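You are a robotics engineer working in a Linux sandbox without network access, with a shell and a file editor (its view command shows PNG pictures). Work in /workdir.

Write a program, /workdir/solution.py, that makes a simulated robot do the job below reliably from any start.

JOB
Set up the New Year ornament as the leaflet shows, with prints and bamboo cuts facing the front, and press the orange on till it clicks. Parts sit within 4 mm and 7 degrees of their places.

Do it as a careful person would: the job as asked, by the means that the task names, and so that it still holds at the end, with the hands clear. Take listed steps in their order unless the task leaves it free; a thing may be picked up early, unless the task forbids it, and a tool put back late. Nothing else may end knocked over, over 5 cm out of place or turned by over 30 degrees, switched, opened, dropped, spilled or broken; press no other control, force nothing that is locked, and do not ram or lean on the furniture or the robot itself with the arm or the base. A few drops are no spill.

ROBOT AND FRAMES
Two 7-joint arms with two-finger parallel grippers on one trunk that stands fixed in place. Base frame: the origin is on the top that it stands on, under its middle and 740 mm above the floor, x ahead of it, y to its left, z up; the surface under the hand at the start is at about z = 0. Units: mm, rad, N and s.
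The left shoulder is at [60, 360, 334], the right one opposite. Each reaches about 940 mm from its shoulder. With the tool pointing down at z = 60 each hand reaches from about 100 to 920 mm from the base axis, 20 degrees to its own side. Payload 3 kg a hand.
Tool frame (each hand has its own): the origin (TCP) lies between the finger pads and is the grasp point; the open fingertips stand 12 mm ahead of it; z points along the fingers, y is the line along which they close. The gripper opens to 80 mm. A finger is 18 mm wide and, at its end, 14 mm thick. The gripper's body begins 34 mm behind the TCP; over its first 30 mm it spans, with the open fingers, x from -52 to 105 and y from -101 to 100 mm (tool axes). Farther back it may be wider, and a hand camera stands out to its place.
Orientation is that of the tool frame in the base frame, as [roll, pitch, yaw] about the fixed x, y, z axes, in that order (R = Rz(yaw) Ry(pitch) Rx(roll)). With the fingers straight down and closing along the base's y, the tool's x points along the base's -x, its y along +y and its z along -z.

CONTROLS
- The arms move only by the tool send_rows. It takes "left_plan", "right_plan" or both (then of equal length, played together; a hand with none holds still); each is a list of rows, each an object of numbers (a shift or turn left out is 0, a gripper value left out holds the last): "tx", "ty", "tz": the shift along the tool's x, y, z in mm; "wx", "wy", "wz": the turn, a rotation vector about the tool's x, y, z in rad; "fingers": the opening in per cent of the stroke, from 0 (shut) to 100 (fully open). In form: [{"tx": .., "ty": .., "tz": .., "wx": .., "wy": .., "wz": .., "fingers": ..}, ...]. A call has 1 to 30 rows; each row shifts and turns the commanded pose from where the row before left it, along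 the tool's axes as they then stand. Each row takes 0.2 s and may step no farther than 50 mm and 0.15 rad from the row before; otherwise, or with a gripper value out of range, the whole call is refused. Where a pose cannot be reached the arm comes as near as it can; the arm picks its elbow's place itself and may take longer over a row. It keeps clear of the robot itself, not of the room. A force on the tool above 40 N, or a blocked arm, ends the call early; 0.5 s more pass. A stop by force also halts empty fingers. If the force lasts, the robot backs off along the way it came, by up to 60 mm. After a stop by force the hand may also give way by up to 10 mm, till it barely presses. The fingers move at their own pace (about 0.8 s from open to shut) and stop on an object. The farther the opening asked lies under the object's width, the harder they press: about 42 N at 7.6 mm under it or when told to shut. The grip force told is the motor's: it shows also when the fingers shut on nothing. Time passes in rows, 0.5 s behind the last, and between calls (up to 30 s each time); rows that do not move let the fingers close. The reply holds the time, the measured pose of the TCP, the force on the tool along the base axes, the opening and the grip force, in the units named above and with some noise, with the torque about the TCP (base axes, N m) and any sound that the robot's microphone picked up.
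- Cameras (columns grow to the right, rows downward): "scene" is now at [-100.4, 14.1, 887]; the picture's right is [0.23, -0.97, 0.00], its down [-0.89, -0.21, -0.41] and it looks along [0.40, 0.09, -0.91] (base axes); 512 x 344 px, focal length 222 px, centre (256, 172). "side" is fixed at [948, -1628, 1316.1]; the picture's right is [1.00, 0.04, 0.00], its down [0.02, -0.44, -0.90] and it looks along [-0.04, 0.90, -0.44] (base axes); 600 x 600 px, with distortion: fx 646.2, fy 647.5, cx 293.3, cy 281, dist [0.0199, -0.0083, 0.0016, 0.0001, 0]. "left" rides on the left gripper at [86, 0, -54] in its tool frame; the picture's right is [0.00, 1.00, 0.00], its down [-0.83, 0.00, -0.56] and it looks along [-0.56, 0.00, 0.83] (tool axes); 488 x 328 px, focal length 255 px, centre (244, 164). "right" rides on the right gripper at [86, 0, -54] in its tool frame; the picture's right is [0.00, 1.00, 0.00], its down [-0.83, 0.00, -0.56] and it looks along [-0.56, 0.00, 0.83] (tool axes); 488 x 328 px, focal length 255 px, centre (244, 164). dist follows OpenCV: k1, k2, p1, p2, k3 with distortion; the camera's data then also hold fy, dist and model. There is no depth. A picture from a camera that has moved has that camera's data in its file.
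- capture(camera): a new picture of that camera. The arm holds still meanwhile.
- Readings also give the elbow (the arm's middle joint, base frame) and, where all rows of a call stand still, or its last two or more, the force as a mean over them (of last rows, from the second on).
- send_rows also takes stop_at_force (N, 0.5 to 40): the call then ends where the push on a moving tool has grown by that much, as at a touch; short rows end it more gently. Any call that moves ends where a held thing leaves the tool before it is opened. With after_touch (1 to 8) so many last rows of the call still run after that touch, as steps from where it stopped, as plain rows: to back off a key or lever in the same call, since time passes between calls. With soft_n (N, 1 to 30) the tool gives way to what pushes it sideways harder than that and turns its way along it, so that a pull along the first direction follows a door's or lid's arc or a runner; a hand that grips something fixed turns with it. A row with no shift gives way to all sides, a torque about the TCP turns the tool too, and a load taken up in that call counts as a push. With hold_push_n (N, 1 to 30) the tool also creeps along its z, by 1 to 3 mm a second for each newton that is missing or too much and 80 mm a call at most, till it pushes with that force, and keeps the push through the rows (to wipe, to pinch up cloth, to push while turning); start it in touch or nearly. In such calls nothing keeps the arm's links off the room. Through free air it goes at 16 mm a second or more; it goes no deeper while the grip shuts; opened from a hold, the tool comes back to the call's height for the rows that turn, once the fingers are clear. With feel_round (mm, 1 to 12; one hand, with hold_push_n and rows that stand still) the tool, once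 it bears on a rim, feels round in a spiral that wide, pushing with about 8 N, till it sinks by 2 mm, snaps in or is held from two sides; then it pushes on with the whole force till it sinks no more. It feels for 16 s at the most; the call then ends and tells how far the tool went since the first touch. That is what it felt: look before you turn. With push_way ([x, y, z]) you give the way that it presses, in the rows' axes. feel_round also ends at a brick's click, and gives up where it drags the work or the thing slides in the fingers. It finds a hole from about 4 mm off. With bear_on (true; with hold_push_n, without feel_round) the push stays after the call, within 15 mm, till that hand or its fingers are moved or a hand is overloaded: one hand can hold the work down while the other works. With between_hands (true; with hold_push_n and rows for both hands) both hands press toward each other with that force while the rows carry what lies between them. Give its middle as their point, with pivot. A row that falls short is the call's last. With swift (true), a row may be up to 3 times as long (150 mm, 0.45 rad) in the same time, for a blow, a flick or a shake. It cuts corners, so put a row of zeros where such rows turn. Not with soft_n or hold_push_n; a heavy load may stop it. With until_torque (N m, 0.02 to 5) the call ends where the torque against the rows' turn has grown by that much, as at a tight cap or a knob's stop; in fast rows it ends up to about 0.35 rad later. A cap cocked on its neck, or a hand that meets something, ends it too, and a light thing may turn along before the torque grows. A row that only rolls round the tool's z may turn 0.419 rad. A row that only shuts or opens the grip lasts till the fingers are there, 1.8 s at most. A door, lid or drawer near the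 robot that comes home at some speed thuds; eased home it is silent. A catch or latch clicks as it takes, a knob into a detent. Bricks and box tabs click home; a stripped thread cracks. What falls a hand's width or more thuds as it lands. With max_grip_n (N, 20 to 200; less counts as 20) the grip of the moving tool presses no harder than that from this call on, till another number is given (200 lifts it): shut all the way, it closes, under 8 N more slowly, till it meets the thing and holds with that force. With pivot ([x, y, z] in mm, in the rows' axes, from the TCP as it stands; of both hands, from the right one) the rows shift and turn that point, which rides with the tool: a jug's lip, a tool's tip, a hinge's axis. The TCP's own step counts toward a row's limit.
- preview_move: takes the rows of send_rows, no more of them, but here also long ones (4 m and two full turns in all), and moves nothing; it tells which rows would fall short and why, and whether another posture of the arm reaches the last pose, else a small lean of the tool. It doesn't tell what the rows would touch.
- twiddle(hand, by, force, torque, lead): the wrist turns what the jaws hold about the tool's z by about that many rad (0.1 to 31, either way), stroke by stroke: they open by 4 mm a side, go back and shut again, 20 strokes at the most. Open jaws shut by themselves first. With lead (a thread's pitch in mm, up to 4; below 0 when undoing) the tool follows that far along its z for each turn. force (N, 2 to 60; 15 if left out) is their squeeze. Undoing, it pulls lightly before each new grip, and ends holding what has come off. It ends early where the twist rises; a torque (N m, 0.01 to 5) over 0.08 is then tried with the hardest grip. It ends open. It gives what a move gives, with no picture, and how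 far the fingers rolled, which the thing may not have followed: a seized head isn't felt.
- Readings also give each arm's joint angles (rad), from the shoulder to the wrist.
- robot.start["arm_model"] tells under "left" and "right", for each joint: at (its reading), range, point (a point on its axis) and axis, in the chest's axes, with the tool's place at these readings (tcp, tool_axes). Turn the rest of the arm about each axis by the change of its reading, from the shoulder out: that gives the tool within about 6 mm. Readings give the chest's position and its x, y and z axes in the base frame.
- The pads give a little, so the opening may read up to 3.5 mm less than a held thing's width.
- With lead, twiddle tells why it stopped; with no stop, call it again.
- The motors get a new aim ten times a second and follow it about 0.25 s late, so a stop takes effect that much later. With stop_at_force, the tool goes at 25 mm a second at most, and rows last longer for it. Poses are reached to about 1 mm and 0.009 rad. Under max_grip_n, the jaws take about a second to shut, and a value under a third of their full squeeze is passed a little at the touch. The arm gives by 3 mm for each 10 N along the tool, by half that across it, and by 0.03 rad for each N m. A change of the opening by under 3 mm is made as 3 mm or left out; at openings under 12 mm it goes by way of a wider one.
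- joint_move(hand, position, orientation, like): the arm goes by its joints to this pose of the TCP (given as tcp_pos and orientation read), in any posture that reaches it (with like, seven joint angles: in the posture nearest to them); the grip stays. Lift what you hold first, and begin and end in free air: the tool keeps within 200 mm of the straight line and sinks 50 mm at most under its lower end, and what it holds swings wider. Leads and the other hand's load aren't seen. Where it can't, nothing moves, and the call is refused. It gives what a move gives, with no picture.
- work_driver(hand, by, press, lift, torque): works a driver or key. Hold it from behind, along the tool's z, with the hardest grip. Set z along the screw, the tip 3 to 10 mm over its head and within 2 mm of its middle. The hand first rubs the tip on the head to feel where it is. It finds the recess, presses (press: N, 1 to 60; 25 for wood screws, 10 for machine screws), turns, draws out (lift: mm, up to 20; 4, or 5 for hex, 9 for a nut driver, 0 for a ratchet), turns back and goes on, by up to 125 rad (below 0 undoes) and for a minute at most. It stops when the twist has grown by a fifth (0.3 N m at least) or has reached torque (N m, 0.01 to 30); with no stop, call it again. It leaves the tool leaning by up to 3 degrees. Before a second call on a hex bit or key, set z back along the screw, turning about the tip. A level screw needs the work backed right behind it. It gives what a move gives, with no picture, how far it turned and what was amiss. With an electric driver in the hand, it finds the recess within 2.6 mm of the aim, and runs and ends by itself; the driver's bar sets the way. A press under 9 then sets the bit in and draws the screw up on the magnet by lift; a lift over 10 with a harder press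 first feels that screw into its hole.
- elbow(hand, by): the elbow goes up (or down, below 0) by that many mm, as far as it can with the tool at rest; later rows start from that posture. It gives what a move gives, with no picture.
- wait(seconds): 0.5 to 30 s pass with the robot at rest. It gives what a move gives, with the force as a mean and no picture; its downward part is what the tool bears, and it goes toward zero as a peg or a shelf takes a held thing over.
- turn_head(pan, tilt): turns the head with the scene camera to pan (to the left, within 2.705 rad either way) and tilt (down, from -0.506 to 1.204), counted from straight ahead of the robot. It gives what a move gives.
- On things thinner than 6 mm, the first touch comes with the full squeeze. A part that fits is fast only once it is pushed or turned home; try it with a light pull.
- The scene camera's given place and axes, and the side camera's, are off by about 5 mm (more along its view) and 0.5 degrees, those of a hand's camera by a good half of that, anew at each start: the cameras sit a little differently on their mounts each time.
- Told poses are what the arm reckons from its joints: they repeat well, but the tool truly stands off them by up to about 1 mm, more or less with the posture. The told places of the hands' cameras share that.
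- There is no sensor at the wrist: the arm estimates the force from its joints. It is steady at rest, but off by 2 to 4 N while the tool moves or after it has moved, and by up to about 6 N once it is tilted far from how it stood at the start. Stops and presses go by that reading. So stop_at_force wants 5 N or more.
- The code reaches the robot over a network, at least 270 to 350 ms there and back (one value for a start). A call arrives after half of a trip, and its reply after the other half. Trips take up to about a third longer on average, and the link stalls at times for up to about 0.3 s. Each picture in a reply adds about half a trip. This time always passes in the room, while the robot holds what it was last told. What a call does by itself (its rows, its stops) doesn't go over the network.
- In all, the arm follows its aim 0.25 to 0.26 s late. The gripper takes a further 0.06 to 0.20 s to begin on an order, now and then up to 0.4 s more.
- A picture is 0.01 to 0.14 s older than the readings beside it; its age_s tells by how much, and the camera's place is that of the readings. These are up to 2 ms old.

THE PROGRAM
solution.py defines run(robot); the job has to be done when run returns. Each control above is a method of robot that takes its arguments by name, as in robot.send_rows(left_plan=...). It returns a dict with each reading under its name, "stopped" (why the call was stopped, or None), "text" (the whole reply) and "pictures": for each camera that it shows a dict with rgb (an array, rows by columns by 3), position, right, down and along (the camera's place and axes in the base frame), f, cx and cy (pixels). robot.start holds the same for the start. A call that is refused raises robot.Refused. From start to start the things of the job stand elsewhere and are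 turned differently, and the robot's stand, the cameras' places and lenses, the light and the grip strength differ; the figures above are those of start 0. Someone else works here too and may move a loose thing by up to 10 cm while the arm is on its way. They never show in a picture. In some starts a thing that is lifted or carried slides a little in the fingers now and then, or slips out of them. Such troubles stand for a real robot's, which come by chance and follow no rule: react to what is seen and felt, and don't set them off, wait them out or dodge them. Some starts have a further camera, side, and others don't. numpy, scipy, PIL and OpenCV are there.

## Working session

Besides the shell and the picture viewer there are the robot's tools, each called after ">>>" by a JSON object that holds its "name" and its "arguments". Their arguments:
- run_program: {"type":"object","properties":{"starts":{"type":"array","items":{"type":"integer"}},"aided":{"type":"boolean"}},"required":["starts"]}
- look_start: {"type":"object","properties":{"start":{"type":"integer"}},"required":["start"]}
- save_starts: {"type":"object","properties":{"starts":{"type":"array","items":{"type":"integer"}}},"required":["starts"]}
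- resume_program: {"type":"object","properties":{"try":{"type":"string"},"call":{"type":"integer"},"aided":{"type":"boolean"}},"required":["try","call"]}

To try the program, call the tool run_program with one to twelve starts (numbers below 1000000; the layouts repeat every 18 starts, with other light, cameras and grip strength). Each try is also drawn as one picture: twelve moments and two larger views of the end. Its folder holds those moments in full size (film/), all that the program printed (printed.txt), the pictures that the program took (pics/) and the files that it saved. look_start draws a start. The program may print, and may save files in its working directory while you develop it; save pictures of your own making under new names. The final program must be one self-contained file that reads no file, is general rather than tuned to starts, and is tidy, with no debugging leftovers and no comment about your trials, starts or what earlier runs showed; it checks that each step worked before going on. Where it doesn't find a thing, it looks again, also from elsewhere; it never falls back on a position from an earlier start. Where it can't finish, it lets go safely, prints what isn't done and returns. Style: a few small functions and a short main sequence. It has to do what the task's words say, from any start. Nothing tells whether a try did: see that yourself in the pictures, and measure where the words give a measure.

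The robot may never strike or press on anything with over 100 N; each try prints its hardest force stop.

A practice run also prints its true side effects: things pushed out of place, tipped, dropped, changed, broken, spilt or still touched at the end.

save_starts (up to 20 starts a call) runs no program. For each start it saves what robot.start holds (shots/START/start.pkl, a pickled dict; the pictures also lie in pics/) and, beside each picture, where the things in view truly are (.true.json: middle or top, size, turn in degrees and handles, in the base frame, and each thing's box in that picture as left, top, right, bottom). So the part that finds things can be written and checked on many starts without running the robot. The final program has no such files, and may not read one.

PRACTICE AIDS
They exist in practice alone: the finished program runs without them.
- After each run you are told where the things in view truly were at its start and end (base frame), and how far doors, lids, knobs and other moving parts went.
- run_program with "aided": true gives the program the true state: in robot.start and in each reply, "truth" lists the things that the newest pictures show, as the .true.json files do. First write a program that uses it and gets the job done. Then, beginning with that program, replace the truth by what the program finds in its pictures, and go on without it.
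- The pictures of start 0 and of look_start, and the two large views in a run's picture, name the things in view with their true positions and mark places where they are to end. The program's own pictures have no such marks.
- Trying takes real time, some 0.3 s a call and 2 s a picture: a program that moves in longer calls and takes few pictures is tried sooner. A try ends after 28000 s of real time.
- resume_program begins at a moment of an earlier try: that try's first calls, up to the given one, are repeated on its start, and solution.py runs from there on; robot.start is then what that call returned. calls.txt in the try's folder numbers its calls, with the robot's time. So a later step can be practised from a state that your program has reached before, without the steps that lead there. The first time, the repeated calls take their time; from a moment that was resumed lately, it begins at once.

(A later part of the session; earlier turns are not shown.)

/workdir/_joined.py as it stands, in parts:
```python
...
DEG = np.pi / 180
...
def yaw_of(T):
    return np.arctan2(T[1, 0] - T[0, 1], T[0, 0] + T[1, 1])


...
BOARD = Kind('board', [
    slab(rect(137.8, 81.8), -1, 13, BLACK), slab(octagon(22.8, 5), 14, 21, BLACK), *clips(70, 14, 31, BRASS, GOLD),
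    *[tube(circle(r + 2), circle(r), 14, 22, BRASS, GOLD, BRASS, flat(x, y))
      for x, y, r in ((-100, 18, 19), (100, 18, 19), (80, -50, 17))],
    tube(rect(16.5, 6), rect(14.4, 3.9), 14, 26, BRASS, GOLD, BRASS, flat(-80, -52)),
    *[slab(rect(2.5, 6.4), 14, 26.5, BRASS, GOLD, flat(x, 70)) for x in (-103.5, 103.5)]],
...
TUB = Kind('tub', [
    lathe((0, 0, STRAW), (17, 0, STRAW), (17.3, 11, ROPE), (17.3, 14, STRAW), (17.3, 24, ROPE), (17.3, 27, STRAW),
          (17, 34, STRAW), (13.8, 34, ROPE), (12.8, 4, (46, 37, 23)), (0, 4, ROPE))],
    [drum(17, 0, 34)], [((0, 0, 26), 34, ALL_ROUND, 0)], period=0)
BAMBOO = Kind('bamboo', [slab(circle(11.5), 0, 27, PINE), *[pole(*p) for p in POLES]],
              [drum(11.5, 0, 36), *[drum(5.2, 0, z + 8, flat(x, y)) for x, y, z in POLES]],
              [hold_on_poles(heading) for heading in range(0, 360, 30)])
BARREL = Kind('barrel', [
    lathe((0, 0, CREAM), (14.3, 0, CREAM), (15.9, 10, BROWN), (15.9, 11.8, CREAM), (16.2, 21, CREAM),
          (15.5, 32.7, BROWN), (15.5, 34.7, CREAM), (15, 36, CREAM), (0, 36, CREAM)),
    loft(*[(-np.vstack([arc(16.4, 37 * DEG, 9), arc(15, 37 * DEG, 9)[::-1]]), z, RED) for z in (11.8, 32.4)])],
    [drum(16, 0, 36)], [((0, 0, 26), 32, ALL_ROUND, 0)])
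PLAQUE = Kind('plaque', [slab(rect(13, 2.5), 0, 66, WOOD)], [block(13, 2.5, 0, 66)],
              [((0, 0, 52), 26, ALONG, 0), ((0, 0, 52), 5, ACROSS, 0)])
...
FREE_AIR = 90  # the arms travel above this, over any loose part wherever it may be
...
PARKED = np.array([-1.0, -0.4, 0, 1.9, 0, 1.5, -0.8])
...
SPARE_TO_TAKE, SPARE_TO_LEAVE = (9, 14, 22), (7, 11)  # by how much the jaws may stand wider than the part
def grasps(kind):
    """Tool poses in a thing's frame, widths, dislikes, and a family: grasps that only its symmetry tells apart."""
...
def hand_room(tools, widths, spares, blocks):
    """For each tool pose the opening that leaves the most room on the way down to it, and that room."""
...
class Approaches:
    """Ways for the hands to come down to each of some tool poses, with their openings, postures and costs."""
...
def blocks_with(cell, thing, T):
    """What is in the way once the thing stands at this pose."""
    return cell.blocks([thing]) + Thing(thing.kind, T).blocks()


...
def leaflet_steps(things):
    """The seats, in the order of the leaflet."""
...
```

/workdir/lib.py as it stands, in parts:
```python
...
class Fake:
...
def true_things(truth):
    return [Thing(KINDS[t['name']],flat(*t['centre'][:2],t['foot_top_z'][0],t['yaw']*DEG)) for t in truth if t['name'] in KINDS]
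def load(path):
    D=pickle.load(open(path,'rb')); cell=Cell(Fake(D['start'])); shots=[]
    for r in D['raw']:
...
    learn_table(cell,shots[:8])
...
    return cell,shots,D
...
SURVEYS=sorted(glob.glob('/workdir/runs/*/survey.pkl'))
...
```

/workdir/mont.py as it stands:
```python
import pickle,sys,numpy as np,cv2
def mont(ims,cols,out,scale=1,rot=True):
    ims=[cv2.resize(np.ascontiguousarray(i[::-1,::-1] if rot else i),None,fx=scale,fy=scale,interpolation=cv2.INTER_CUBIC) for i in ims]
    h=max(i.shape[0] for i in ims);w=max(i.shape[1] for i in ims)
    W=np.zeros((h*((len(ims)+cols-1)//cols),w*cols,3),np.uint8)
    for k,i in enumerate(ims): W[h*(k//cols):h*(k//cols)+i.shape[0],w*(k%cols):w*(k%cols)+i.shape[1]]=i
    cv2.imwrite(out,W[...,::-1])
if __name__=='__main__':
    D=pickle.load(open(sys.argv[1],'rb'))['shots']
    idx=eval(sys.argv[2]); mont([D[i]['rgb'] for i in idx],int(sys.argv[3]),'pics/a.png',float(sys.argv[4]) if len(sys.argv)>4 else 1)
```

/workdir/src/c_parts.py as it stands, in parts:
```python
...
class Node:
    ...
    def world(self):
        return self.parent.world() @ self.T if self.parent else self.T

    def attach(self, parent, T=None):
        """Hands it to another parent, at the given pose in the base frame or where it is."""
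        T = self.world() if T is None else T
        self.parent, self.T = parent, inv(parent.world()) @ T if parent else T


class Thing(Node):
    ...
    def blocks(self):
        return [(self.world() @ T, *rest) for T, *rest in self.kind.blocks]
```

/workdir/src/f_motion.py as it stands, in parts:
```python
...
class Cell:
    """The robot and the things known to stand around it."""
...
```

```bash
cd /workdir && cat src/f_motion.py src/g_find.py
```

```text
# ---------------------------------------------------------------- moving

FREE_AIR = 90  # the arms travel above this, over any loose part wherever it may be
MARGIN = 18
GLARE = 1.45  # the gain above which a camera no longer shows pale things
PARKED = np.array([-1.0, -0.4, 0, 1.9, 0, 1.5, -0.8])
JOINT_WEIGHTS = np.array([1, 1, 0.8, 1, 0.6, 0.6, 0.3])
MAST = [drum(75, 0, 135), drum(35, 0, 680, pose((-20, 0, 100), (0, -0.19, 0))), drum(90, 760, 960, flat(-120))]


class Arm(Linkage):
    """An arm's readings, its camera, and what it holds."""

    def __init__(self, start, side):
        super().__init__(start, side)
        self.side, self.slip, self.load, self.span = side, Node(), None, 0
        self.note(start)
        picture = start['pictures'][side]
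        axes = Rotation.from_matrix(np.transpose([picture[k] for k in ('right', 'down', 'along')])).as_matrix()
        self.mount = Node(inv(self.tool) @ frame(axes, picture['position']))
        self.aim, self.gain = self.tool, np.ones(3, np.float32)
        base = flat(*self.points[0, :2])
        self.base = [drum(72, 0, 280, base), block(95, 95, 0, 60, base @ flat(-60), corner=40)]

    def note(self, reply):
        """Takes up the readings. `tool` is where the joints put the tool, `stance` where the pictures do."""
        def read(name):
            return np.array(reply[f'{self.side}_{name}'])
        self.tool = frame(Rotation.from_euler('xyz', read('orientation')).as_matrix(), read('tcp_pos'))
        self.q, self.width, self.force = read('joint angles'), float(read('gripper_width')), read('wrist_force')
        self.stance = self.slip.parent = Node(self.tool)

    def reckoned(self, tool):
        """The reading at which the tool will truly have this pose, going by the last fit."""
        return self.tool @ inv(self.stance.T) @ tool

    def rough_hand(self):
        return np.vstack([ROUGH_HAND, carried(self.slip.T @ self.load.T, bulk(self.load))]) if self.load else ROUGH_HAND

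    def rough_balls(self, q):
        tool, links = self.forward(q)
        return np.concatenate([links, carried(tool, self.rough_hand())], -2)


def bulk(thing):
    """A few balls that cover a thing."""
    return balls(8, np.unique((np.vstack([thing.shape.corners, thing.shape.dots[:40]]) / 12).round(), axis=0) * 12)


class Cell:
    """The robot and the things known to stand around it."""

    def __init__(self, robot):
        self.robot, self.things, self.floor = robot, [], 280
        self.table = ConvexHull(grid((-40, 800), (-740, 740))).equations
        self.arms = [Arm(robot.start, side) for side in ('left', 'right')]

    def other(self, arm):
        return self.arms[arm is self.arms[0]]

    def call(self, control, **arguments):
        try:
            reply = getattr(self.robot, control)(**arguments)
        except self.robot.Refused as refusal:
            raise Trouble(f'{control} was refused: {refusal}') from None
        for arm in self.arms:
            arm.note(reply)
        return reply

    def blocks(self, without=()):
        left_out = [*without, *(arm.load for arm in self.arms)]
        standing = [b for thing in self.things if thing not in left_out for b in thing.blocks()]
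        return MAST + self.arms[0].base + self.arms[1].base + standing

    def shoot(self, *arms):
        """Pictures from these hands, once they have come to rest."""
        self.call('wait', seconds=0.5)
        spheres = [part for a in self.arms for part in (a.forward(a.q)[1], hand_balls(a.tool, a.width))]
        spheres += [balls(80, np.linspace(a.points[0] * [1, 1, 0], a.points[0], 5)) for a in self.arms]
        spheres = np.vstack([*spheres, balls(60, [[0, 0, 20], [0, 0, 90]])])
        shots = [Shot(arm, self.robot.capture(camera=arm.side)['pictures'][arm.side], spheres, self.table) for arm in arms]
        for shot in shots:
            shot.balance()
        return shots

    def slide(self, arm, tool, step=40, **options):
        """Moves the tool in a straight line. Gives the last reply."""
        start, way = arm.aim, twist(inv(arm.aim) @ tool)
        count = int(max(norm(way[:3]) / step, norm(way[3:]) / 0.1)) + 1
        rows = []
        for k in range(1, count + 1):
            row = twist(inv(arm.aim) @ start @ pose(*way.reshape(2, 3) * k / count))
            row = np.r_[row[:3].round(1), row[3:].round(3)]
            arm.aim = arm.aim @ pose(row[:3], row[3:])
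            rows.append(dict(zip(('tx', 'ty', 'tz', 'wx', 'wy', 'wz'), row.tolist())))
        for k in range(0, count, 30):
            reply = self.call('send_rows', **{f'{arm.side}_plan': rows[k:k + 30]}, **options)
            if reply['stopped']:
                break
        if reply['stopped'] or (apart(arm.aim, arm.tool) > (2.5, 0.03)).any():
            arm.aim = arm.tool
        return reply

    def reach(self, arm, tool, step=40, **options):
        """Slides to a pose that nothing should keep the hand from."""
        for _ in range(2):
            reply = self.slide(arm, tool, step, **options)
            if reply['stopped']:
                raise Trouble(f'the {arm.side} hand was stopped: {reply["stopped"]}')
            if (apart(tool, arm.tool) < (2.5, 0.03)).all():
                return
        raise Trouble(f'the {arm.side} hand fell short')

    def grip(self, arm, opening, **options):
        self.call('send_rows', **{f'{arm.side}_plan': [{'fingers': min(opening / 0.8, 100)}]}, **options)

    def room(self, arm, q, others=None):
        """How much more than the margins each posture keeps from everything; below 0 it is too near."""
        spheres, other = arm.rough_balls(q), self.other(arm)
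        others = other.rough_balls(other.q) if others is None else others
        return np.minimum.reduce([clearance(spheres[..., 5:, :], self.blocks(), self.floor) - MARGIN,
                                  gap(spheres, others) - 25, own_room(spheres)])

    def route(self, arm, goal):
        """Postures from here to the goal, with a clear straight way between each two."""
        for spread, count in ((0, 0), (0.25, 60), (0.5, 150), (0.9, 300)):
            extra = arm.q + DICE.uniform(-0.1, 1.1, (count, 1)) * (goal - arm.q) + DICE.normal(0, spread, (count, 7))
            nodes = np.vstack([arm.q, goal, np.clip(extra, arm.low + 0.15, arm.high - 0.15)])
            room = self.room(arm, nodes)
            keep = (room > 8) | (np.arange(len(nodes)) < 2)
            nodes, room = nodes[keep], np.minimum(room[keep], 0) - 3
            lengths, clear = norm((nodes[:, None] - nodes) * JOINT_WEIGHTS) + 0.3, set()
            for _ in range(80):
                before = dijkstra(lengths, indices=1, return_predecessors=True)[1]
                if before[0] < 0:
                    break
                way = [0]
                while way[-1] != 1:
                    way.append(before[way[-1]])
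                for a, b in set(zip(way, way[1:])) - clear:
                    along = np.linspace(nodes[a], nodes[b], int(lengths[a, b] / 0.035))
                    if self.room(arm, along).min() < min(room[a], room[b]):
                        lengths[a, b] = lengths[b, a] = 0
                        break
                    clear.add((a, b))
                else:
                    return nodes[way]
        raise Trouble(f'the {arm.side} arm has no clear way')

    def travel(self, arm, goal):
        """Takes the arm through free air to these joint angles, in short moves."""
        if abs(goal - arm.q).max() < 0.02:
            return
        way = self.route(arm, goal)
        for a, b in zip(way, way[1:]):
            for q in np.linspace(a, b, int(abs((b - a) * JOINT_WEIGHTS).max() / 0.7) + 2)[1:]:
                tool = arm.forward(q)[0]
                reply = self.call('joint_move', hand=arm.side, position=tool[:3, 3].tolist(), like=q.tolist(),
                                  orientation=Rotation.from_matrix(tool[:3, :3]).as_euler('xyz').tolist())
                arm.aim = arm.tool if reply['stopped'] else tool
                if reply['stopped']:
                    raise Trouble(f'the {arm.side} arm was stopped: {reply["stopped"]}')

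    def rise(self, arm):
        """Lifts the hand straight up into free air."""
        height = headroom(self, arm.aim[None], arm.rough_hand())[0]
        if height > 0:
            self.reach(arm, flat(z=min(height, 250)) @ arm.aim)

    def park(self, arm):
        if abs(arm.q - PARKED).max() > 0.3:
            self.travel(arm, PARKED)

    def aim_camera(self, arms, spot, distances, tilts, dislike, subjects=(), others=None):
        """Takes one of the hands to where its camera has a free view of the spot. Gives that arm, or None."""
        heading, tilt, distance = grid(np.arange(0, 360, 20) * DEG, np.multiply(tilts, DEG), distances).T
        looking_down = frame([Y, X, -Z], np.outer(distance, Z))
        cameras = flat(*spot, heading) @ frame(spin(Y, -tilt), np.zeros(3)) @ looking_down
        towards = unit(cameras[:, :3, 3] - spot)
        sight = np.stack([balls(8, spot + towards * s) for s in np.linspace(45, min(distances) - 40, 16)], 1)
        hidden = clearance(sight, self.blocks(subjects), -np.inf) < 0
        if others is not None:
            hidden |= gap(sight, others[others[:, 3] > 8]) < -8
        wish, options = 4 * hidden + distance / 200 + dislike(towards), []
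        for arm in arms:
            Q = arm.postures(cameras @ inv(arm.mount.T))
            cost = np.nan_to_num(arm.strain(Q) / 2 + norm((Q - arm.q) * JOINT_WEIGHTS) / 6, nan=np.inf) + wish[:, None]
            best = np.argsort(cost, 1)[:, :12:4]
            Q, cost = np.take_along_axis(Q, best[..., None], 1), np.take_along_axis(cost, best, 1)
            Q, cost = Q[cost < np.inf], cost[cost < np.inf] + 10 * (arm.gain.max() > GLARE)
            if len(Q):
                rooms = self.room(arm, Q, self.other(arm).rough_balls(PARKED) if others is None else others)
                options += [(c, arm, q) for c, q, room in zip(cost, Q, rooms) if room > 3]
        for _, arm, q in sorted(options, key=lambda option: option[0])[:12:3]:
            try:
                if others is None:
                    self.park(self.other(arm))
                self.travel(arm, q)
                return arm
            except Trouble as trouble:
                print(f'Trying another view: {trouble}')
        return None

    def look(self, spot, distances, tilts, dislike, arms=None, subjects=()):
        """A list with a picture of the spot, or without where no hand gets there."""
        arm = self.aim_camera(arms or self.arms, np.array(spot, float), distances, tilts, dislike, subjects)
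        return self.shoot(arm) if arm else []


def own_room(spheres):
    """How far an arm's wrist, hand and load keep from its own links."""
    return np.minimum(gap(spheres[..., :5, :], spheres[..., 12:, :]), gap(spheres[..., 5:10, :], spheres[..., 16:, :])) - 8


def headroom(cell, tools, hand):
    """How far each tool has to go up till the hand (balls) is in free air."""
    spheres = carried(tools, hand)
    least = np.maximum(cell.floor + MARGIN + 4 - (spheres[..., 2] - spheres[..., 3]).min(-1), 0)
    height, blocks = np.full(len(tools), np.inf), cell.blocks()
    for more in range(0, 220, 20):
        low = np.flatnonzero(height == np.inf)
        free = low[clearance(spheres[low] + np.outer(least[low] + more, [0, 0, 1, 0])[:, None], blocks) > MARGIN + 3]
        height[free] = least[free] + more
    return height
# ---------------------------------------------------------------- finding the things

ON_TABLE = leeway(10, 15, lift=0.05, tilt=0.02)
CLEAR = 0.88  # the merit from which a thing counts as seen
EVERYWHERE = np.array([[20, -700], [800, 740]])


def likeness(shots, kind, poses, dots=1500):
    return sum(np.array(shot.likeness(kind, poses, dots)) for shot in shots)


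def merit(shots, thing, things):
    """How well the pictures bear a thing out, by its edges and, less, by its colours."""
    (score,), (area,) = likeness(shots, thing.kind, thing.world()[None])
    share, count = support(shots, [thing], things)
    return share * count / (count + 15) + min(score / (area + 50), 2) / 4


def peaks(poses, scores, count, distance, angle):
    """The best poses that differ from each other."""
    best = []
    for k in np.argsort(-scores)[:2000]:
        near = norm(poses[best, :3, 3] - poses[k, :3, 3]) < distance
        if not (near & (poses[best, :3, 0] @ poses[k, :3, 0] > np.cos(angle))).any() and len(best) < count:
            best.append(k)
    return poses[best]


def climb(shots, kind, poses, step, turn):
    """Moves each pose on the table to where the colours match best."""
    moves = np.vstack([np.zeros(3), np.eye(3), -np.eye(3)]) * [step, step, turn * (kind.period > 0)]
    poses, scores = poses.copy(), np.zeros(len(poses))
    for scale, dots in ((0.6, 500), (0.3, 1000), (0.12, 1500)):
        x, y, yaw = moves.T * scale
        moving = np.arange(len(poses))
        for _ in range(8):
            near = poses[moving, None] @ flat(x, y, 0, yaw)
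            found = likeness(shots, kind, near.reshape(-1, 4, 4), dots)[0].reshape(len(near), -1)
            poses[moving], scores[moving] = near[np.arange(len(near)), found.argmax(1)], found.max(1)
            moving = moving[found.argmax(1) > 0]
            if not len(moving):
                break
    return poses, scores


def candidates(shots, kind, things, area):
    """The likeliest poses of a thing on the table between two corners."""
    step, wide = np.clip(kind.shape.radius / 5, 5, 20), np.ptp(kind.shape.corners[:, 0]) > 50
    spots = grid(*(np.arange(low, high, step) for low, high in area.T), [8])
    strange = np.nansum([shot.strangeness(spots) - 0.8 for shot in shots], 0)
    taken = clearance(balls(5, spots)[:, None], MAST + [b for thing in things for b in thing.blocks()], -np.inf) < 0
    spots = spots[(strange > 0) & ~taken & on_table(shots[0].table, spots)]
    if not len(spots):
        return []
    poses = flat(*spots.T[:2], 0, kind.yaws[:None if wide else 1, None]).reshape(-1, 4, 4)
    poses = peaks(poses, likeness(shots, kind, poses, 60 + int(kind.shape.radius))[0], 10, 4 * step, 40 * DEG)
    return peaks(*climb(shots, kind, poses, step, 15 * DEG), 3, kind.shape.radius, np.pi)


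def settle(shots, thing, things):
    """Turns a standing thing to where it fits the pictures best. Gives its merit."""
    kind, tried = thing.kind, []
    poses, scores = climb(shots, kind, flat(*thing.world()[:3, 3], kind.yaws), 4, 8 * DEG)
    starts = peaks(poses, scores, 4, np.inf, min(kind.period / 6, 25) * DEG)
    for T, reaches in [(T, (4, 2.5, 1.5)) for T in starts] + [(starts[0], (12, 8, 6, 4, 2.5, 1.5))]:
        thing.attach(thing.parent, T)
        fit(shots, [thing], things, {thing: ON_TABLE}, reaches)
        tried.append((merit(shots, thing, things), thing.T))
    best, thing.T = max(tried, key=lambda pair: pair[0])
    return best


def locate(shots, kind, things, area):
    """The best match for a thing of this kind besides the known things: its merit and its pose."""
    if kind is LEAFLET:
        shots = [shot.bleached(things) for shot in shots]
    for shot in shots:
        shot.set_backdrop(things)
    best = 0, None
    for T in candidates(shots, kind, things, area):
        thing = Thing(kind, T)
        best = max(best, (settle(shots, thing, things + [thing]), thing.T), key=lambda pair: pair[0])
        if best[0] > 1:
            break
    return best


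def find(cell, shots, kind, things, near=None):
    """The pose of a thing on the table. Where the pictures don't show it clearly, the hands look again."""
    needed = {LEAFLET: 0.4, BOARD: 0.75, FULL_HOLDER: 0.8}.get(kind, CLEAR)
    area = EVERYWHERE if near is None else near[:2] + np.array([[-150], [150]])
    spots, fresh = [near] * 3 * (near is not None) + list(grid((220, 500), (-450, -150, 150, 450), [0])), []
    while True:
        score, T = locate(shots, kind, things, area) if shots else (0, None)
        if score > needed:
            return T
        if not spots:
            raise Trouble(f'the {kind.name} is nowhere to be seen')
        spot, way = spots.pop(0), unit(np.r_[DICE.normal(size=2), 0])
        area = area if spot is near else EVERYWHERE
        fresh += cell.look(spot, (400, 470), (15, 30), lambda towards: 3 * towards @ way)
        if score > needed - 0.3:
            fresh += cell.look(T[:3, 3], (250, 330, 450), (15, 35), lambda towards: -3 * towards @ way)
        shots = fresh[-4:]


def learn_table(cell, shots):
    """Takes each camera's colour balance and the table's outline from the first pictures."""
    top = []
    for arm in cell.arms:
        points, colours = map(np.vstack, zip(*[shot.bare_table() for shot in shots if shot.arm is arm]))
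        table = np.median(colours[(points[:, 0] > 50) & (abs(points[:, 1]) < 450)], 0)
        pads = np.median([shot.pad_colour() for shot in shots if shot.arm is arm], 0)
        arm.gain = np.float32(table / TABLE if table.max() < 248 else pads / PAD)
        top.append(points[agreement(tint(colours / arm.gain), tint(table / arm.gain)) > -1, :2])
    cells, counts = np.unique(np.vstack(top) // 30, axis=0, return_counts=True)
    cell.table = ConvexHull(cells[counts > 2] * 30 + 15).equations
    for shot in shots:
        shot.balance()
        shot.table = cell.table


def overview(cell):
    """Pictures of the whole table from high up."""
    shots = []
    for arm in cell.arms:
        cell.grip(arm, 80)
        cell.reach(arm, flat(z=max(0, 380 - arm.aim[2, 3])) @ arm.aim)
    for arm in cell.arms:
        cell.park(arm)
    for arm in cell.arms:
        side = np.sign(arm.points[0, 1])
        for x, y in ((180, 100), (330, 500), (540, 300), (440, -60)):
            shots += cell.look([x, side * y, 0], (470, 520), (0, 15, 30), lambda towards: -8 * towards[:, 2], [arm])
        shots += cell.look([680, 100 + side * 100, 80], (520, 570), (30, 40), lambda towards: 8 * towards[:, 0], [arm])
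        cell.park(arm)
    if len({shot.arm for shot in shots}) < 2:
        raise Trouble('a hand gets no view of the table')
    learn_table(cell, shots)
    return shots


def calibrate(cell, board, shots):
    """Finds how the cameras sit on the hands, from views of the board all round. Adds these to the shots."""
    for arm in cell.arms:
        ways = np.zeros((1, 3))
        for tilt in (0, 40, 40, 50):
            for shot in cell.look(board.T[:3, 3], (250, 290), [tilt], lambda w: 3 * np.maximum(w @ ways.T, 0).sum(1), [arm]):
                shots.append(shot)
                ways = np.vstack([ways, unit((shot.camera() - board.T)[:3, 3] * [1, 1, 0]) * (tilt > 0)])
        cell.park(arm)
    loose = {board: leeway(4, 2, 0.05, 0.02), **{arm.mount: leeway(4, 0.5) for arm in cell.arms}}
    fit(shots, [board], cell.things, loose, (5, 4, 3, 2))
    fit(shots, [board], cell.things, loose | {shot.stance: leeway(0.3, 0.05) for shot in shots}, (2, 1.5, 1.5))


def survey(cell):
    """Finds every thing on the table."""
    shots, things = overview(cell), cell.things
    board = Thing(BOARD, find(cell, shots, BOARD, things))
    things.append(board)
    loose = {board: leeway(8, 3, 0.05, 0.02), **{arm.mount: leeway(4, 0.5) for arm in cell.arms}}
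    fit(shots, [board], things, loose, (6, 4, 3, 2, 1.5))
    holder = Thing(HOLDER, find(cell, shots, FULL_HOLDER, things))
    things += [holder] + [Thing(kind, T, holder) for kind, T in SLOTS.items() if kind is not HOLDER]
    things.append(Thing(LEAFLET, find(cell, shots, LEAFLET, things)))
    cell.floor = FREE_AIR
    calibrate(cell, board, shots)
    fit(shots, things[1:5], things, {holder: ON_TABLE})
    for kind in (TRAY, FOOT, LARGE, SMALL, FRUIT, BAMBOO, BAMBOO, BARREL, TUB, TUB):
        things.append(Thing(kind, find(cell, shots, kind, things)))
```

```bash
cd /workdir && cat src/h_grasp.py src/i_job.py dev_log.py build.py t13.py lib.py
```

```text
# ---------------------------------------------------------------- choosing a grasp

DOWN = np.diag([-1.0, 1.0, -1.0, 1.0])
SPARE_TO_TAKE, SPARE_TO_LEAVE = (9, 14, 22), (7, 11)  # by how much the jaws may stand wider than the part


def grasps(kind):
    """Tool poses in a thing's frame, widths, dislikes, and a family: grasps that only its symmetry tells apart."""
    rows = [(flat(*point, heading * DEG) @ pose(turn=(0, pitch * DEG, 0)) @ DOWN, width, dislike,
             hash((k, pitch, heading % kind.period if kind.period else 0)))
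            for k, (point, width, headings, dislike) in enumerate(kind.holds)
            for heading in headings for pitch in range(0, 360, 15)]
    return map(np.array, zip(*rows))


def hand_room(tools, widths, spares, blocks):
    """For each tool pose the opening that leaves the most room on the way down to it, and that room."""
    openings = np.clip(np.add.outer(spares, widths), 14, 80) * (np.array(spares)[:, None] > 0)
    path = flat(z=np.array([0, 7, 15, 25, 40, 60, 90, 130])[:, None]) @ tools
    rooms = np.array([clearance(hand_balls(path, opening), blocks, far=12).min(0) for opening in openings])
    best = (rooms + openings / 100).argmax(0), np.arange(len(tools))
    return openings[best], rooms[best]


def postures_over(cell, arm, tools, hand):
    """For each tool pose the best posture in free air from which to go straight down to it, and its cost."""
    height = headroom(cell, tools, hand)
    Q = arm.postures(flat(z=np.minimum([0 * height, height, height + 70], 500)) @ tools)
    cost = np.nan_to_num(arm.strain(Q).max(0) + norm(Q[2] - Q[0]) / 2, nan=np.inf)
    few = np.argsort(cost, 1)[:, :15:3]
    Q, cost = np.nan_to_num(np.take_along_axis(Q, few[None, ..., None], 2)), np.take_along_axis(cost, few, 1)
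    spheres, parked = arm.rough_balls(Q[0]), cell.other(arm).rough_balls(PARKED)
    room = np.minimum.reduce([clearance(spheres[..., 5:16, :], cell.blocks(), 40) - 10, own_room(spheres),
                              cell.room(arm, Q[1], parked)])
    cost = np.where(room > 0, cost + np.exp(-np.maximum(room, 0) / 10), np.inf)
    best = np.arange(len(tools)), cost.argmin(1)
    return Q[1][best], cost[best]


class Approaches:
    """Ways for the hands to come down to each of some tool poses, with their openings, postures and costs."""

    def __init__(self, cell, arms, tools, widths, spares, blocks):
        self.tools, self.opening = tools, np.zeros(len(tools))
        tilt, room = np.arccos(np.clip(-tools[:, 2, 2], -1, 1)), np.zeros(len(tools))
        steep = tilt < 70 * DEG
        if steep.any():
            self.opening[steep], room[steep] = hand_room(tools[steep], widths[steep], spares, blocks)
        free = room > 0.8
        self.q, self.cost = np.zeros((len(arms), len(tools), 7)), np.full((len(arms), len(tools)), np.inf)
        for k, arm in enumerate(arms if free.any() else ()):
            self.q[k, free], cost = postures_over(cell, arm, tools[free], arm.rough_hand())
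            self.cost[k, free] = cost + 8 * np.exp(-room[free] / 3) + 2 * tilt[free] ** 2

    def best(self, extra=0):
        """The numbers of the arm and of the tool pose that cost least."""
        cost = self.cost + extra
        if not np.isfinite(cost.min()):
            raise Trouble('no hand has room there')
        return np.unravel_index(cost.argmin(), cost.shape)


def blocks_with(cell, thing, T):
    """What is in the way once the thing stands at this pose."""
    return cell.blocks([thing]) + Thing(thing.kind, T).blocks()


def plan_pick(cell, thing, goal):
    """A grasp that serves to take the thing and to set it at the goal: arm, posture, hold, width and opening."""
    holds, widths, dislikes, family = grasps(thing.kind)
    taking = Approaches(cell, cell.arms, thing.world() @ holds, widths, SPARE_TO_TAKE, cell.blocks())
    leaving = Approaches(cell, cell.arms, goal @ holds, widths, SPARE_TO_LEAVE, blocks_with(cell, thing, goal))
    a, k = taking.best(dislikes + np.where(family[:, None] == family, leaving.cost[:, None], np.inf).min(2))
    return cell.arms[a], taking.q[a, k], holds[k], widths[k], taking.opening[k]


def plan_place(cell, arm, goal):
    """The posture over the goal and the opening to let go with. A thing that is alike all round is turned to suit."""
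    thing, hold = arm.load, inv(arm.load.world()) @ arm.stance.T
    turns = flat(yaw=np.arange(0, 360, thing.kind.period or 15) * DEG)
    ways = Approaches(cell, [arm], goal @ turns @ hold, np.full(len(turns), arm.span), SPARE_TO_LEAVE,
                      blocks_with(cell, thing, goal))
    _, k = ways.best(norm((ways.q - arm.q) * JOINT_WEIGHTS) / 8)
    thing.T = thing.T @ inv(turns[k])
    return ways.q[0, k], ways.opening[k]
# ---------------------------------------------------------------- taking and setting a part

GRIP = 25  # N
TOUCH = 7  # N
STANCE = leeway(0.7, 0.1)
SLIP = np.array([3, 0.4, 3, 0.7 * DEG, 5 * DEG, 0.7 * DEG])


class Seat:
    """A part's place on its base; `depth` is how far it sinks into or onto what holds it there."""

    def __init__(self, thing, base, offset, depth):
        self.thing, self.base, self.offset, self.depth = thing, base, np.array(offset, float), depth

    def goal(self):
        front = self.base if self.base.kind.period else self.base.chain()[0]
        return flat(*apply(self.base.world(), self.offset), yaw_of(front.world()))

    def miss(self):
        """How far the part is beside and above its place, and by how much it is tilted and turned."""
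        T, period = inv(self.goal()) @ self.thing.world(), self.thing.kind.period * DEG
        turn = abs((yaw_of(T) + period / 2) % period - period / 2) if period else 0
        return np.array([norm(T[:2, 3]), T[2, 3], np.arccos(min(T[2, 2], 1)) / DEG, turn / DEG])

    def taken(self):
        return (abs(self.miss()) < (2.5, 2.5, 4, 5)).all()


def seen(cell, shots, thing):
    """The merit of a thing where it is believed to be."""
    for shot in shots:
        shot.set_backdrop([other for other in cell.things if other is not thing])
    return merit(shots, thing, cell.things)


def from_front(thing):
    """A dislike of all views but those of the thing's front."""
    return lambda towards: 4 * towards @ thing.world()[:3, 1]


def study(cell, thing):
    """Makes out from close by which way a thing faces."""
    shots = []
    for _ in range(4):
        spot = apply(thing.world(), thing.shape.middle)
        shots += cell.look(spot, (190, 230, 270), (40, 50), from_front(thing), subjects=[thing])
        if not shots or seen(cell, shots, thing) < 0.3 or settle(shots, thing, cell.things) < CLEAR:
            raise Lost(thing)
        if min(unit((shot.camera()[:3, 3] - spot) * [1, 1, 0]) @ thing.world()[:3, 1] for shot in shots) < -0.5:
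            return


class Lost(Trouble):
    def __init__(self, thing):
        super().__init__(f'the {thing.name} is not where it was')
        self.thing = thing


def take(cell, seat):
    """Picks the part up. Gives the arm that holds it."""
    thing = seat.thing
    if thing.kind in (BAMBOO, BARREL):
        study(cell, thing)
    arm, q, hold, width, opening = plan_pick(cell, thing, seat.goal())
    cell.park(cell.other(arm))
    cell.travel(arm, q)
    shots = cell.shoot(arm)
    cell.grip(arm, opening)
    tips = (thing.world() @ hold)[2, 3] - 15
    above = apply(thing.world(), thing.shape.corners)[:, 2].max() + 10 - tips
    for height in (above, 0):
        fit(shots, [thing], cell.things, {thing: leeway(2, 3, 0.3, 0.1)})
        LOG('take', cell, seat, shots)
        cell.reach(arm, flat(z=height) @ thing.world() @ hold, stop_at_force=12)
        shots = cell.shoot(arm)
    fit(shots, [thing], cell.things, {thing: leeway(2, 3, 0.3, 0.1)})
    LOG('between', cell, seat, shots)
    cell.grip(arm, 0, max_grip_n=GRIP)
    LOG('gripped %.1f of %.1f' % (arm.width, width), cell, seat, [])
    if not -4.5 < arm.width - width < 3 or arm.width < 0.4:
        raise Lost(thing)
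    arm.slip.T, arm.load, arm.span = np.eye(4), thing, width
    thing.attach(arm.slip)
    thing.T = flat(y=-apply(thing.T, hold[:3, 3])[1]) @ thing.T
    cell.reach(arm, flat(z=22) @ arm.aim, step=6)
    cell.rise(arm)
    return arm


def watch(cell, arms, seat):
    """Measures the part against its base."""
    shots, thing, board = cell.shoot(*arms), seat.thing, seat.base.chain()[0]
    loose = {shot.stance: STANCE for shot in shots}
    loose |= {seat.base: leeway(0.3, 0.3, 0.01, 0.01), board: leeway(1.5, 0.7, 0.01, 0.01)}
    if thing is arms[0].load:
        loose |= {arms[0].slip: SLIP, thing: leeway(0.2, 3, tilt=0.3)}
    else:
        loose[thing] = leeway(2, 4, tilt=2)
    fit(shots, [thing, *seat.base.chain()], cell.things, loose, (6, 4, 3, 2, 1.5, 1.5))
    LOG('watch', cell, seat, shots)
    return shots


def steer(arm, goal):
    """The tool pose that takes the load to the goal. A slight turn is left out, as it would be less exact."""
    now = arm.load.world()
    if apart(now, goal)[1] * max(arm.load.shape.radius, 50) < 0.7:
        return frame(arm.aim[:3, :3], arm.tool[:3, 3] + goal[:3, 3] - now[:3, 3])
    return arm.reckoned(goal @ inv(now) @ arm.stance.T)


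def bring_watcher(cell, arm, seat):
    """Puts the other hand where it sees the part go in. Gives the arms whose cameras are of use."""
    thing, goal = seat.thing, seat.goal()
    hand = carried(goal @ inv(thing.world()) @ arm.stance.T, arm.rough_hand())
    lower = arm.postures(goal @ inv(thing.world()) @ arm.stance.T)
    lower = arm.forward(lower[np.nan_to_num(norm(lower - arm.q), nan=np.inf).argmin()])[1]
    others = np.vstack([arm.rough_balls(arm.q), hand, np.nan_to_num(lower)])
    own = unit((arm.tool @ arm.mount.T - arm.tool)[:3, 3] * [1, 1, 0])
    front = goal[:3, 1] * (2 if thing.kind in (BAMBOO, BARREL, FAN, SCREEN) else 0.5)
    watcher = cell.aim_camera([cell.other(arm)], goal[:3, 3] + (seat.depth + 8) * Z, (200, 240, 280, 340), (40, 50, 60),
                              lambda towards: towards @ front + 1.5 * (towards @ own) ** 2, seat.base.chain(), others)
    return [arm, watcher] if watcher else [arm]


def insert(cell, arms, seat):
    """Lines the held part up over its place and lets it sink in, till it is there or meets something."""
    arm = arms[0]
    for height in (seat.depth + 20, seat.depth + 4, seat.depth + 4, seat.depth + 4):
        cell.reach(arm, steer(arm, flat(z=height) @ seat.goal()), stop_at_force=12)
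        watch(cell, arms, seat)
        if height < seat.depth + 10 and (seat.miss()[[0, 2, 3]] < (0.8, 1.2, 1.2)).all():
            break
    tool = steer(arm, flat(z=0.5) @ seat.goal())
    cell.reach(arm, flat(z=seat.depth + 2.5) @ tool)
    reply = cell.slide(arm, tool, step=1.3, stop_at_force=TOUCH)
    LOG('inserted %s %s' % (reply['stopped'], arm.force), cell, seat, [])
    watch(cell, arms, seat)


def put(cell, arm, seat):
    """Sets the held part in its place and lets go."""
    thing = seat.thing
    q, opening = plan_place(cell, arm, seat.goal())
    cell.travel(arm, q)
    arms = bring_watcher(cell, arm, seat)
    for _ in range(3):
        insert(cell, arms, seat)
        if thing.kind is FRUIT:
            reply = cell.call('send_rows', **{f'{arm.side}_plan': [{}] * 12}, hold_push_n=28, push_way=(-arm.tool[2, :3]).tolist())
            print(reply['text'], list(reply))
            arm.aim = arm.tool
            watch(cell, arms, seat)
        if seat.taken():
            break
    else:
        raise Trouble(f'the {thing.name} does not go into its place')
    cell.grip(arm, opening)
    thing.attach(seat.base)
    arm.load = None
    cell.reach(arm, flat(z=25) @ arm.aim, step=8)
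    cell.rise(arm)
    watch(cell, arms, seat)
    if not seat.taken():
        raise Trouble(f'the {thing.name} does not sit right')
    T = thing.world()
    thing.attach(seat.base, flat(*T[:2, 3], seat.goal()[2, 3], yaw_of(T)))


# ---------------------------------------------------------------- the job

def leaflet_steps(things):
    """The seats, in the order of the leaflet."""
    def the(kind, number=0):
        return [thing for thing in things if thing.kind is kind][number]
    board = the(BOARD)
    return [Seat(the(FOOT), board, (0, 0, 14), 7), Seat(the(SCREEN), board, (0, 70, 14), 18),
            Seat(the(TRAY), the(FOOT), (0, 0, 36), 8),
            Seat(the(LARGE), the(TRAY), (0, -5, 11.3), 10.5), Seat(the(FAN), the(TRAY), (0, 38, 11), 18),
            Seat(the(SMALL), the(LARGE), (0, 0, 26), 8),
            Seat(the(FRUIT), the(SMALL), (0, 0, 22), 7),
            Seat(the(TUB), board, (-100, 18, 14), 8), Seat(the(TUB, 1), board, (100, 18, 14), 8),
            Seat(the(BAMBOO), the(TUB), (0, 0, 4), 30), Seat(the(BAMBOO, 1), the(TUB, 1), (0, 0, 4), 30),
            Seat(the(BARREL), board, (80, -50, 14), 8), Seat(the(PLAQUE), board, (-80, -52, 14), 12)]


def run(robot):
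    cell = Cell(robot)
    survey(cell)
    LOG('survey', cell, None, [])
    for seat in leaflet_steps(cell.things):
        put(cell, take(cell, seat), seat)
    for arm in cell.arms:
        cell.park(arm)
import pickle,time,traceback
np.set_printoptions(precision=1,suppress=True,linewidth=200)
_NAMES={'lacquer board':'board','offering stand foot':'foot','offering tray':'tray','straw tub':'tub','bamboo bundle':'bamboo','sake barrel':'barrel','gold screen':'screen','red fan':'fan','greeting plaque':'plaque','toy orange':'orange','ornament holder':'holder'}
_S=dict(truth=[],n=0,t0=time.time(),log=open('log.txt','w'),shots=0)
def _p(*a): print(*a,file=_S['log'],flush=True)
def _truth_err(thing):
    T=thing.world(); c=apply(T,thing.shape.middle)
    u=[u for u in _S['truth'] if _NAMES.get(u['name'],u['name'])==thing.name]
    if not u: return ''
    u=min(u,key=lambda u:norm(u['centre']-c)); p=thing.kind.period or 1e-3
    return 'err %s yaw %.0f tilt %.0f/%s'%(c-u['centre'],(yaw_of(T)/DEG-u['yaw']+p/2)%p-p/2,np.arccos(min(T[2,2],1))/DEG,u['tilt'])
def LOG(what,cell,seat,shots):
    _S['n']+=1; n=_S['n']; head='%3d c%d t%.0f'%(n,_S.get('calls',0),time.time()-_S['t0'])
    if seat is None:
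        for t in cell.things: _p(head,what,t.name,t.world()[:3,3],'%.0f'%(yaw_of(t.world())/DEG),_truth_err(t))
        return
    t=seat.thing; m=''
    if shots:
        m='merit %.2f '%seen(cell,shots,t)+' '.join('%s%.2f/%d'%(s.arm.side[0],*support([s],[t],cell.things)) for s in shots)
        state=dict(what=what,thing=cell.things.index(t),base=cell.things.index(seat.base),things=[(x.name,x.world()) for x in cell.things],truth=_S['truth'],
                   shots=[dict(side=s.arm.side,jpg=cv2.imencode('.png',s.raw)[1],f=s.f,centre=s.centre,stance=s.stance.T,tool=s.tool,mount=s.arm.mount.T,gain=s.arm.gain,balls=s.balls,table=s.table,width=s.width,load=s.arm.load is t) for s in shots])
        pickle.dump(state,open('s%03d.pkl'%n,'wb'))
    arm=[a for a in cell.arms if a.load is t]
    _p(head,t.name,what,m,'miss',seat.miss() if what=='watch' else '',_truth_err(t) if shots else '','slip %s'%(twist(arm[0].slip.T)*[1,1,1,57,57,57]) if arm and shots else '')
_run,_init,_call=run,Shot.__init__,Cell.call
def _keep(self,arm,picture,*a):
    _init(self,arm,picture,*a); self.raw=picture['rgb']; self.tool=arm.tool; self.width=arm.width
Shot.__init__=_keep
def _logged(self,control,**k):
    r=_call(self,control,**k); _S['calls']=_S.get('calls',0)+1
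    if r['stopped']: _p('    stopped:',control,r['stopped'])
    if r.get('sound') or 'heard' in r['text'] or 'click' in r['text'] or 'thud' in r['text']: _p('    sound:',r.get('sound'),r['text'][-200:].replace('\n',' | '))
    return r
Cell.call=_logged
def run(robot):
    cap=robot.capture
    def capture(**k):
        r=cap(**k); _S['calls']=_S.get('calls',0)+1
        for t in r.get('truth') or []:
            same=[u for u in _S['truth'] if u['name']==t['name']]
            if len(same)>=(2 if t['name'] in('straw tub','bamboo bundle') else 1) or any(norm(np.subtract(u['centre'],t['centre']))<15 for u in same):
                seen_now=[x['centre'] for x in r['truth'] if x is not t]
                same=[u for u in same if u['centre'] not in seen_now] or same
                _S['truth'].remove(min(same,key=lambda u:norm(np.subtract(u['centre'],t['centre']))))
            _S['truth']=_S['truth']+[t]
        return r
    robot.capture=capture
    try: _run(robot)
    except Exception:
        _p(traceback.format_exc()); print(traceback.format_exc()[-400:])
"""python build.py [dev.py ...]: joins src/*.py (and any dev files) into solution.py"""
import glob,sys
parts=[open(f).read().strip('\n') for f in sorted(glob.glob('/workdir/src/*.py'))+sys.argv[1:]]
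open('/workdir/solution.py','w').write('\n\n\n'.join(parts)+'\n')
from lib import *
for path in SURVEYS[int(sys.argv[1])::2]:
    D=pickle.load(open(path,'rb')); cell=Cell(Fake(D['start'])); cell.things=true_things(D['truth']); cell.floor=FREE_AIR
    for a in cell.arms: a.q=PARKED
    line=''
    for seat in leaflet_steps(cell.things):
        t0=time.time()
        try:
            arm,q,hold,width,op=plan_pick(cell,seat.thing,seat.goal())
            arm.q=q; arm.stance=arm.slip.parent=Node(seat.thing.world()@hold); seat.thing.attach(arm.slip); arm.load=seat.thing; arm.span=width
            q2,op2=plan_place(cell,arm,seat.goal()); H=inv(seat.thing.world())@arm.stance.T
            room=hand_room((seat.goal()@H)[None],np.array([width]),SPARE_TO_LEAVE,blocks_with(cell,seat.thing,seat.goal()))[1][0]
            line+='%s %s p%.0f w%.0f %.0f/%.0f r%.1f (%.0fs); '%(seat.thing.name[:5],arm.side[0],np.arccos(-hold[2,2])/DEG,width,op,op2,room,time.time()-t0)
        except Trouble as e: line+='%s FAIL %s; '%(seat.thing.name,e)
        for a in cell.arms: a.q=PARKED; a.load=None
        seat.thing.attach(seat.base,seat.goal())
    print(path[14:26],line,flush=True)
"""offline helpers: rebuilds a Cell and Shots from a survey.pkl"""
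import pickle,glob,time,sys,numpy as np,cv2
src=''.join(open(f).read()+'\n' for f in sorted(glob.glob('/workdir/src/*.py')))
open('/workdir/_joined.py','w').write(src)
from _joined import *
import _joined as S
from mont import mont
np.set_printoptions(precision=2,suppress=True,linewidth=170)
KINDS={'lacquer board':BOARD,'offering stand foot':FOOT,'offering tray':TRAY,'large mochi':LARGE,'small mochi':SMALL,'straw tub':TUB,'bamboo bundle':BAMBOO,'sake barrel':BARREL,'gold screen':SCREEN,'red fan':FAN,'greeting plaque':PLAQUE,'toy orange':FRUIT,'leaflet':LEAFLET,'ornament holder':HOLDER}
class Fake:
    def __init__(s,start): s.start=start
def true_things(truth):
    return [Thing(KINDS[t['name']],flat(*t['centre'][:2],t['foot_top_z'][0],t['yaw']*DEG)) for t in truth if t['name'] in KINDS]
def load(path):
    D=pickle.load(open(path,'rb')); cell=Cell(Fake(D['start'])); shots=[]
    for r in D['raw']:
        arm=cell.arms[r['side']=='right']; arm.stance=Node(r['tool']); s=Shot(arm,r['pic'],r['balls'],cell.table); s.raw=r['pic']['rgb']; shots.append(s)
    learn_table(cell,shots[:8])
    for s in shots[8:]: s.balance(); s.table=cell.table
    return cell,shots,D
def draw(shot,things,allthings=None,k=2,img=None):
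    im=cv2.resize(np.clip(shot.image if img is None else img,0,255).astype(np.uint8),None,fx=k,fy=k,interpolation=cv2.INTER_CUBIC)
    for t in things:
        p,w,st=shot.outline(t,allthings or things)
        if len(p):
            for u in (shot.project(t,p,w)[1]+.5)*k: im[int(u[1]),int(u[0])]=(0,255,255)
    return im
SURVEYS=sorted(glob.glob('/workdir/runs/*/survey.pkl'))
def posed(path):
    """a survey with mounts and things fitted from the truth"""
    cell,shots,D=load(path); things=true_things(D['truth']); board=[t for t in things if t.kind is BOARD][0]; n=D['n']
    loose={board:leeway(3,2,.1,.01),**{a.mount:leeway(4,.6) for a in cell.arms}}
    fit(shots[n:],[board],things,loose,(8,6,4,3,2,1.5))
    loose.update({s.stance:leeway(.3,.05) for s in shots}); loose.update({t:leeway(.4,.4,.01,.01) for t in things if t is not board})
    fit(shots,things,things,loose,(4,2,1.5))
    return cell,shots,D,things
```

```bash
cd /workdir; cat > t14.py <<'EOF'
from lib import *
for path in SURVEYS[int(sys.argv[1])::2]:
    D=pickle.load(open(path,'rb')); cell=Cell(Fake(D['start'])); cell.things=true_things(D['truth']); cell.floor=FREE_AIR
    for a in cell.arms: a.q=PARKED
    b=[t for t in cell.things if t.kind is BOARD][0]
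    print(path[14:26],'board',b.T[:2,3],'%.0f'%(yaw_of(b.T)/DEG))
    for seat in leaflet_steps(cell.things):
        thing,goal=seat.thing,seat.goal()
        if thing.kind in (TUB,BAMBOO,BARREL,PLAQUE):
            holds, widths, dislikes, family = grasps(thing.kind)
            taking = Approaches(cell, cell.arms, thing.world() @ holds, widths, SPARE_TO_TAKE, cell.blocks())
            leaving = Approaches(cell, cell.arms, goal @ holds, widths, SPARE_TO_LEAVE, blocks_with(cell, thing, goal))
            steep=np.arccos(np.clip(-(goal@holds)[:,2,2],-1,1))<70*DEG
            r1=hand_room((thing.world()@holds)[steep],widths[steep],SPARE_TO_TAKE,cell.blocks())[1]
            r2=hand_room((goal@holds)[steep],widths[steep],SPARE_TO_LEAVE,blocks_with(cell,thing,goal))[1]
            both=(taking.cost+np.where(family[:, None] == family, leaving.cost[:, None], np.inf).min(2))
            print('  ',thing.name,thing.world()[:2,3],'%.0f'%(yaw_of(thing.world())/DEG),'take room',(r1>.8).sum(),'%.1f'%r1.max(),np.isfinite(taking.cost).sum(1),'leave room',(r2>.8).sum(),'%.1f'%r2.max(),np.isfinite(leaving.cost).sum(1),'both',np.isfinite(both).sum(1),flush=True)
        seat.thing.attach(seat.base,seat.goal())
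EOF
export OMP_NUM_THREADS=1 OPENBLAS_NUM_THREADS=1; (python t14.py 0 > o1.txt 2>&1 &  python t14.py 1 > o2.txt 2>&1; wait); cat o1.txt o2.txt
```

```text
014_start0/s board [237. 103.] 134
   tub [586. -82.] -31 take room 35 11.0 [28 35] leave room 12 5.5 [12 12] both [15 21]
   tub [ 298. -339.] -119 take room 138 11.0 [59 56] leave room 5 4.8 [0 0] both [0 0]
   bamboo [ 274. -147.] -79 take room 4 8.4 [3 3] leave room 11 5.5 [11 11] both [1 1]
   bamboo [ 233. -220.] -162 take room 24 11.1 [12 15] leave room 2 5.6 [0 0] both [0 0]
   barrel [ 577. -204.] 145 take room 140 11.0 [ 83 135] leave room 18 5.5 [0 7] both [0 5]
   plaque [ 429. -291.] -87 take room 31 11.0 [22 30] leave room 7 3.5 [7 7] both [6 6]
015_start14/ board [ 357. -121.] 8
   tub [ 203. -354.] 108 take room 2 4.9 [0 0] leave room 12 5.5 [4 4] both [0 0]
   tub [ 260. -544.] -3 take room 133 11.0 [ 0 84] leave room 12 5.5 [8 8] both [ 0 40]
   bamboo [ 300. -344.] -29 take room 11 10.7 [4 3] leave room 11 5.5 [0 6] both [0 0]
   bamboo [ 275. -409.] -140 take room 25 10.7 [ 5 13] leave room 11 5.6 [6 7] both [0 0]
   barrel [ 182. -544.] 143 take room 160 11.0 [ 0 50] leave room 15 5.5 [11 15] both [0 0]
   plaque [ 420. -432.] -98 take room 31 11.0 [ 3 28] leave room 7 3.5 [6 2] both [0 1]
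015_start3/s board [419.  36.] 2
   tub [ 237. -293.] 50 take room 43 11.0 [4 3] leave room 12 5.5 [8 7] both [3 3]
   tub [187. 113.] -147 take room 137 11.0 [ 74 104] leave room 0 -1.5 [0 0] both [0 0]
   bamboo [ 310. -104.] -63 take room 18 9.2 [ 8 14] leave room 11 5.5 [5 5] both [2 1]
   bamboo [ 282. -237.] -143 take room 26 11.1 [13 12] leave room 0 -0.8 [0 0] both [0 0]
   barrel [ 352. -226.] 109 take room 155 11.0 [125 138] leave room 7 4.8 [7 7] both [7 7]
   plaque [ 493. -272.] -73 take room 31 11.0 [19 30] leave room 7 3.5 [7 7] both [7 6]
015_start5/s board [324.  -8.] -176
   tub [ 255. -370.] 30 take room 121 11.0 [11 25] leave room 5 4.8 [3 3] both [2 6]
   tub [ 258. -210.] 136 take room 36 11.0 [14  8] leave room 6 4.8 [4 4] both [4 4]
   bamboo [ 299. -151.] -63 take room 2 1.8 [2 2] leave room 6 5.5 [3 3] both [0 0]
   bamboo [ 312. -245.] -164 take room 26 11.0 [5 9] leave room 7 5.6 [3 6] both [0 0]
   barrel [ 75. -72.] -105 take room 7 5.5 [5 2] leave room 18 5.5 [14 14] both [0 0]
   plaque [ 409. -359.] -101 take room 31 11.0 [14 30] leave room 7 3.5 [7 7] both [4 6]
015_start54/ board [237. 103.] 134
   tub [586. -82.] -31 take room 35 11.0 [28 35] leave room 12 5.5 [12 12] both [15 21]
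   tub [ 298. -339.] -119 take room 138 11.0 [58 56] leave room 5 4.8 [0 0] both [0 0]
   bamboo [ 274. -147.] -79 take room 4 8.4 [3 3] leave room 11 5.5 [11 11] both [1 1]
   bamboo [ 233. -220.] -162 take room 24 11.1 [11 15] leave room 2 5.6 [0 0] both [0 0]
   barrel [ 577. -204.] 145 take room 140 11.0 [ 83 135] leave room 18 5.5 [0 7] both [0 5]
   plaque [ 429. -291.] -87 take room 31 11.0 [22 30] leave room 7 3.5 [7 7] both [6 6]
Traceback (most recent call last):
  File "/workdir/t14.py", line 1, in <module>
    from lib import *
  File "/workdir/lib.py", line 9, in <module>
    KINDS={'lacquer board':BOARD,'offering stand foot':FOOT,'offering tray':TRAY,'large mochi':LARGE,'small mochi':SMALL,'straw tub':TUB,'bamboo bundle':BAMBOO,'sake barrel':BARREL,'gold screen':SCREEN,'red fan':FAN,'greeting plaque':PLAQUE,'toy orange':FRUIT,'leaflet':LEAFLET,'ornament holder':HOLDER}
                           ^^^^^
NameError: name 'BOARD' is not defined
```

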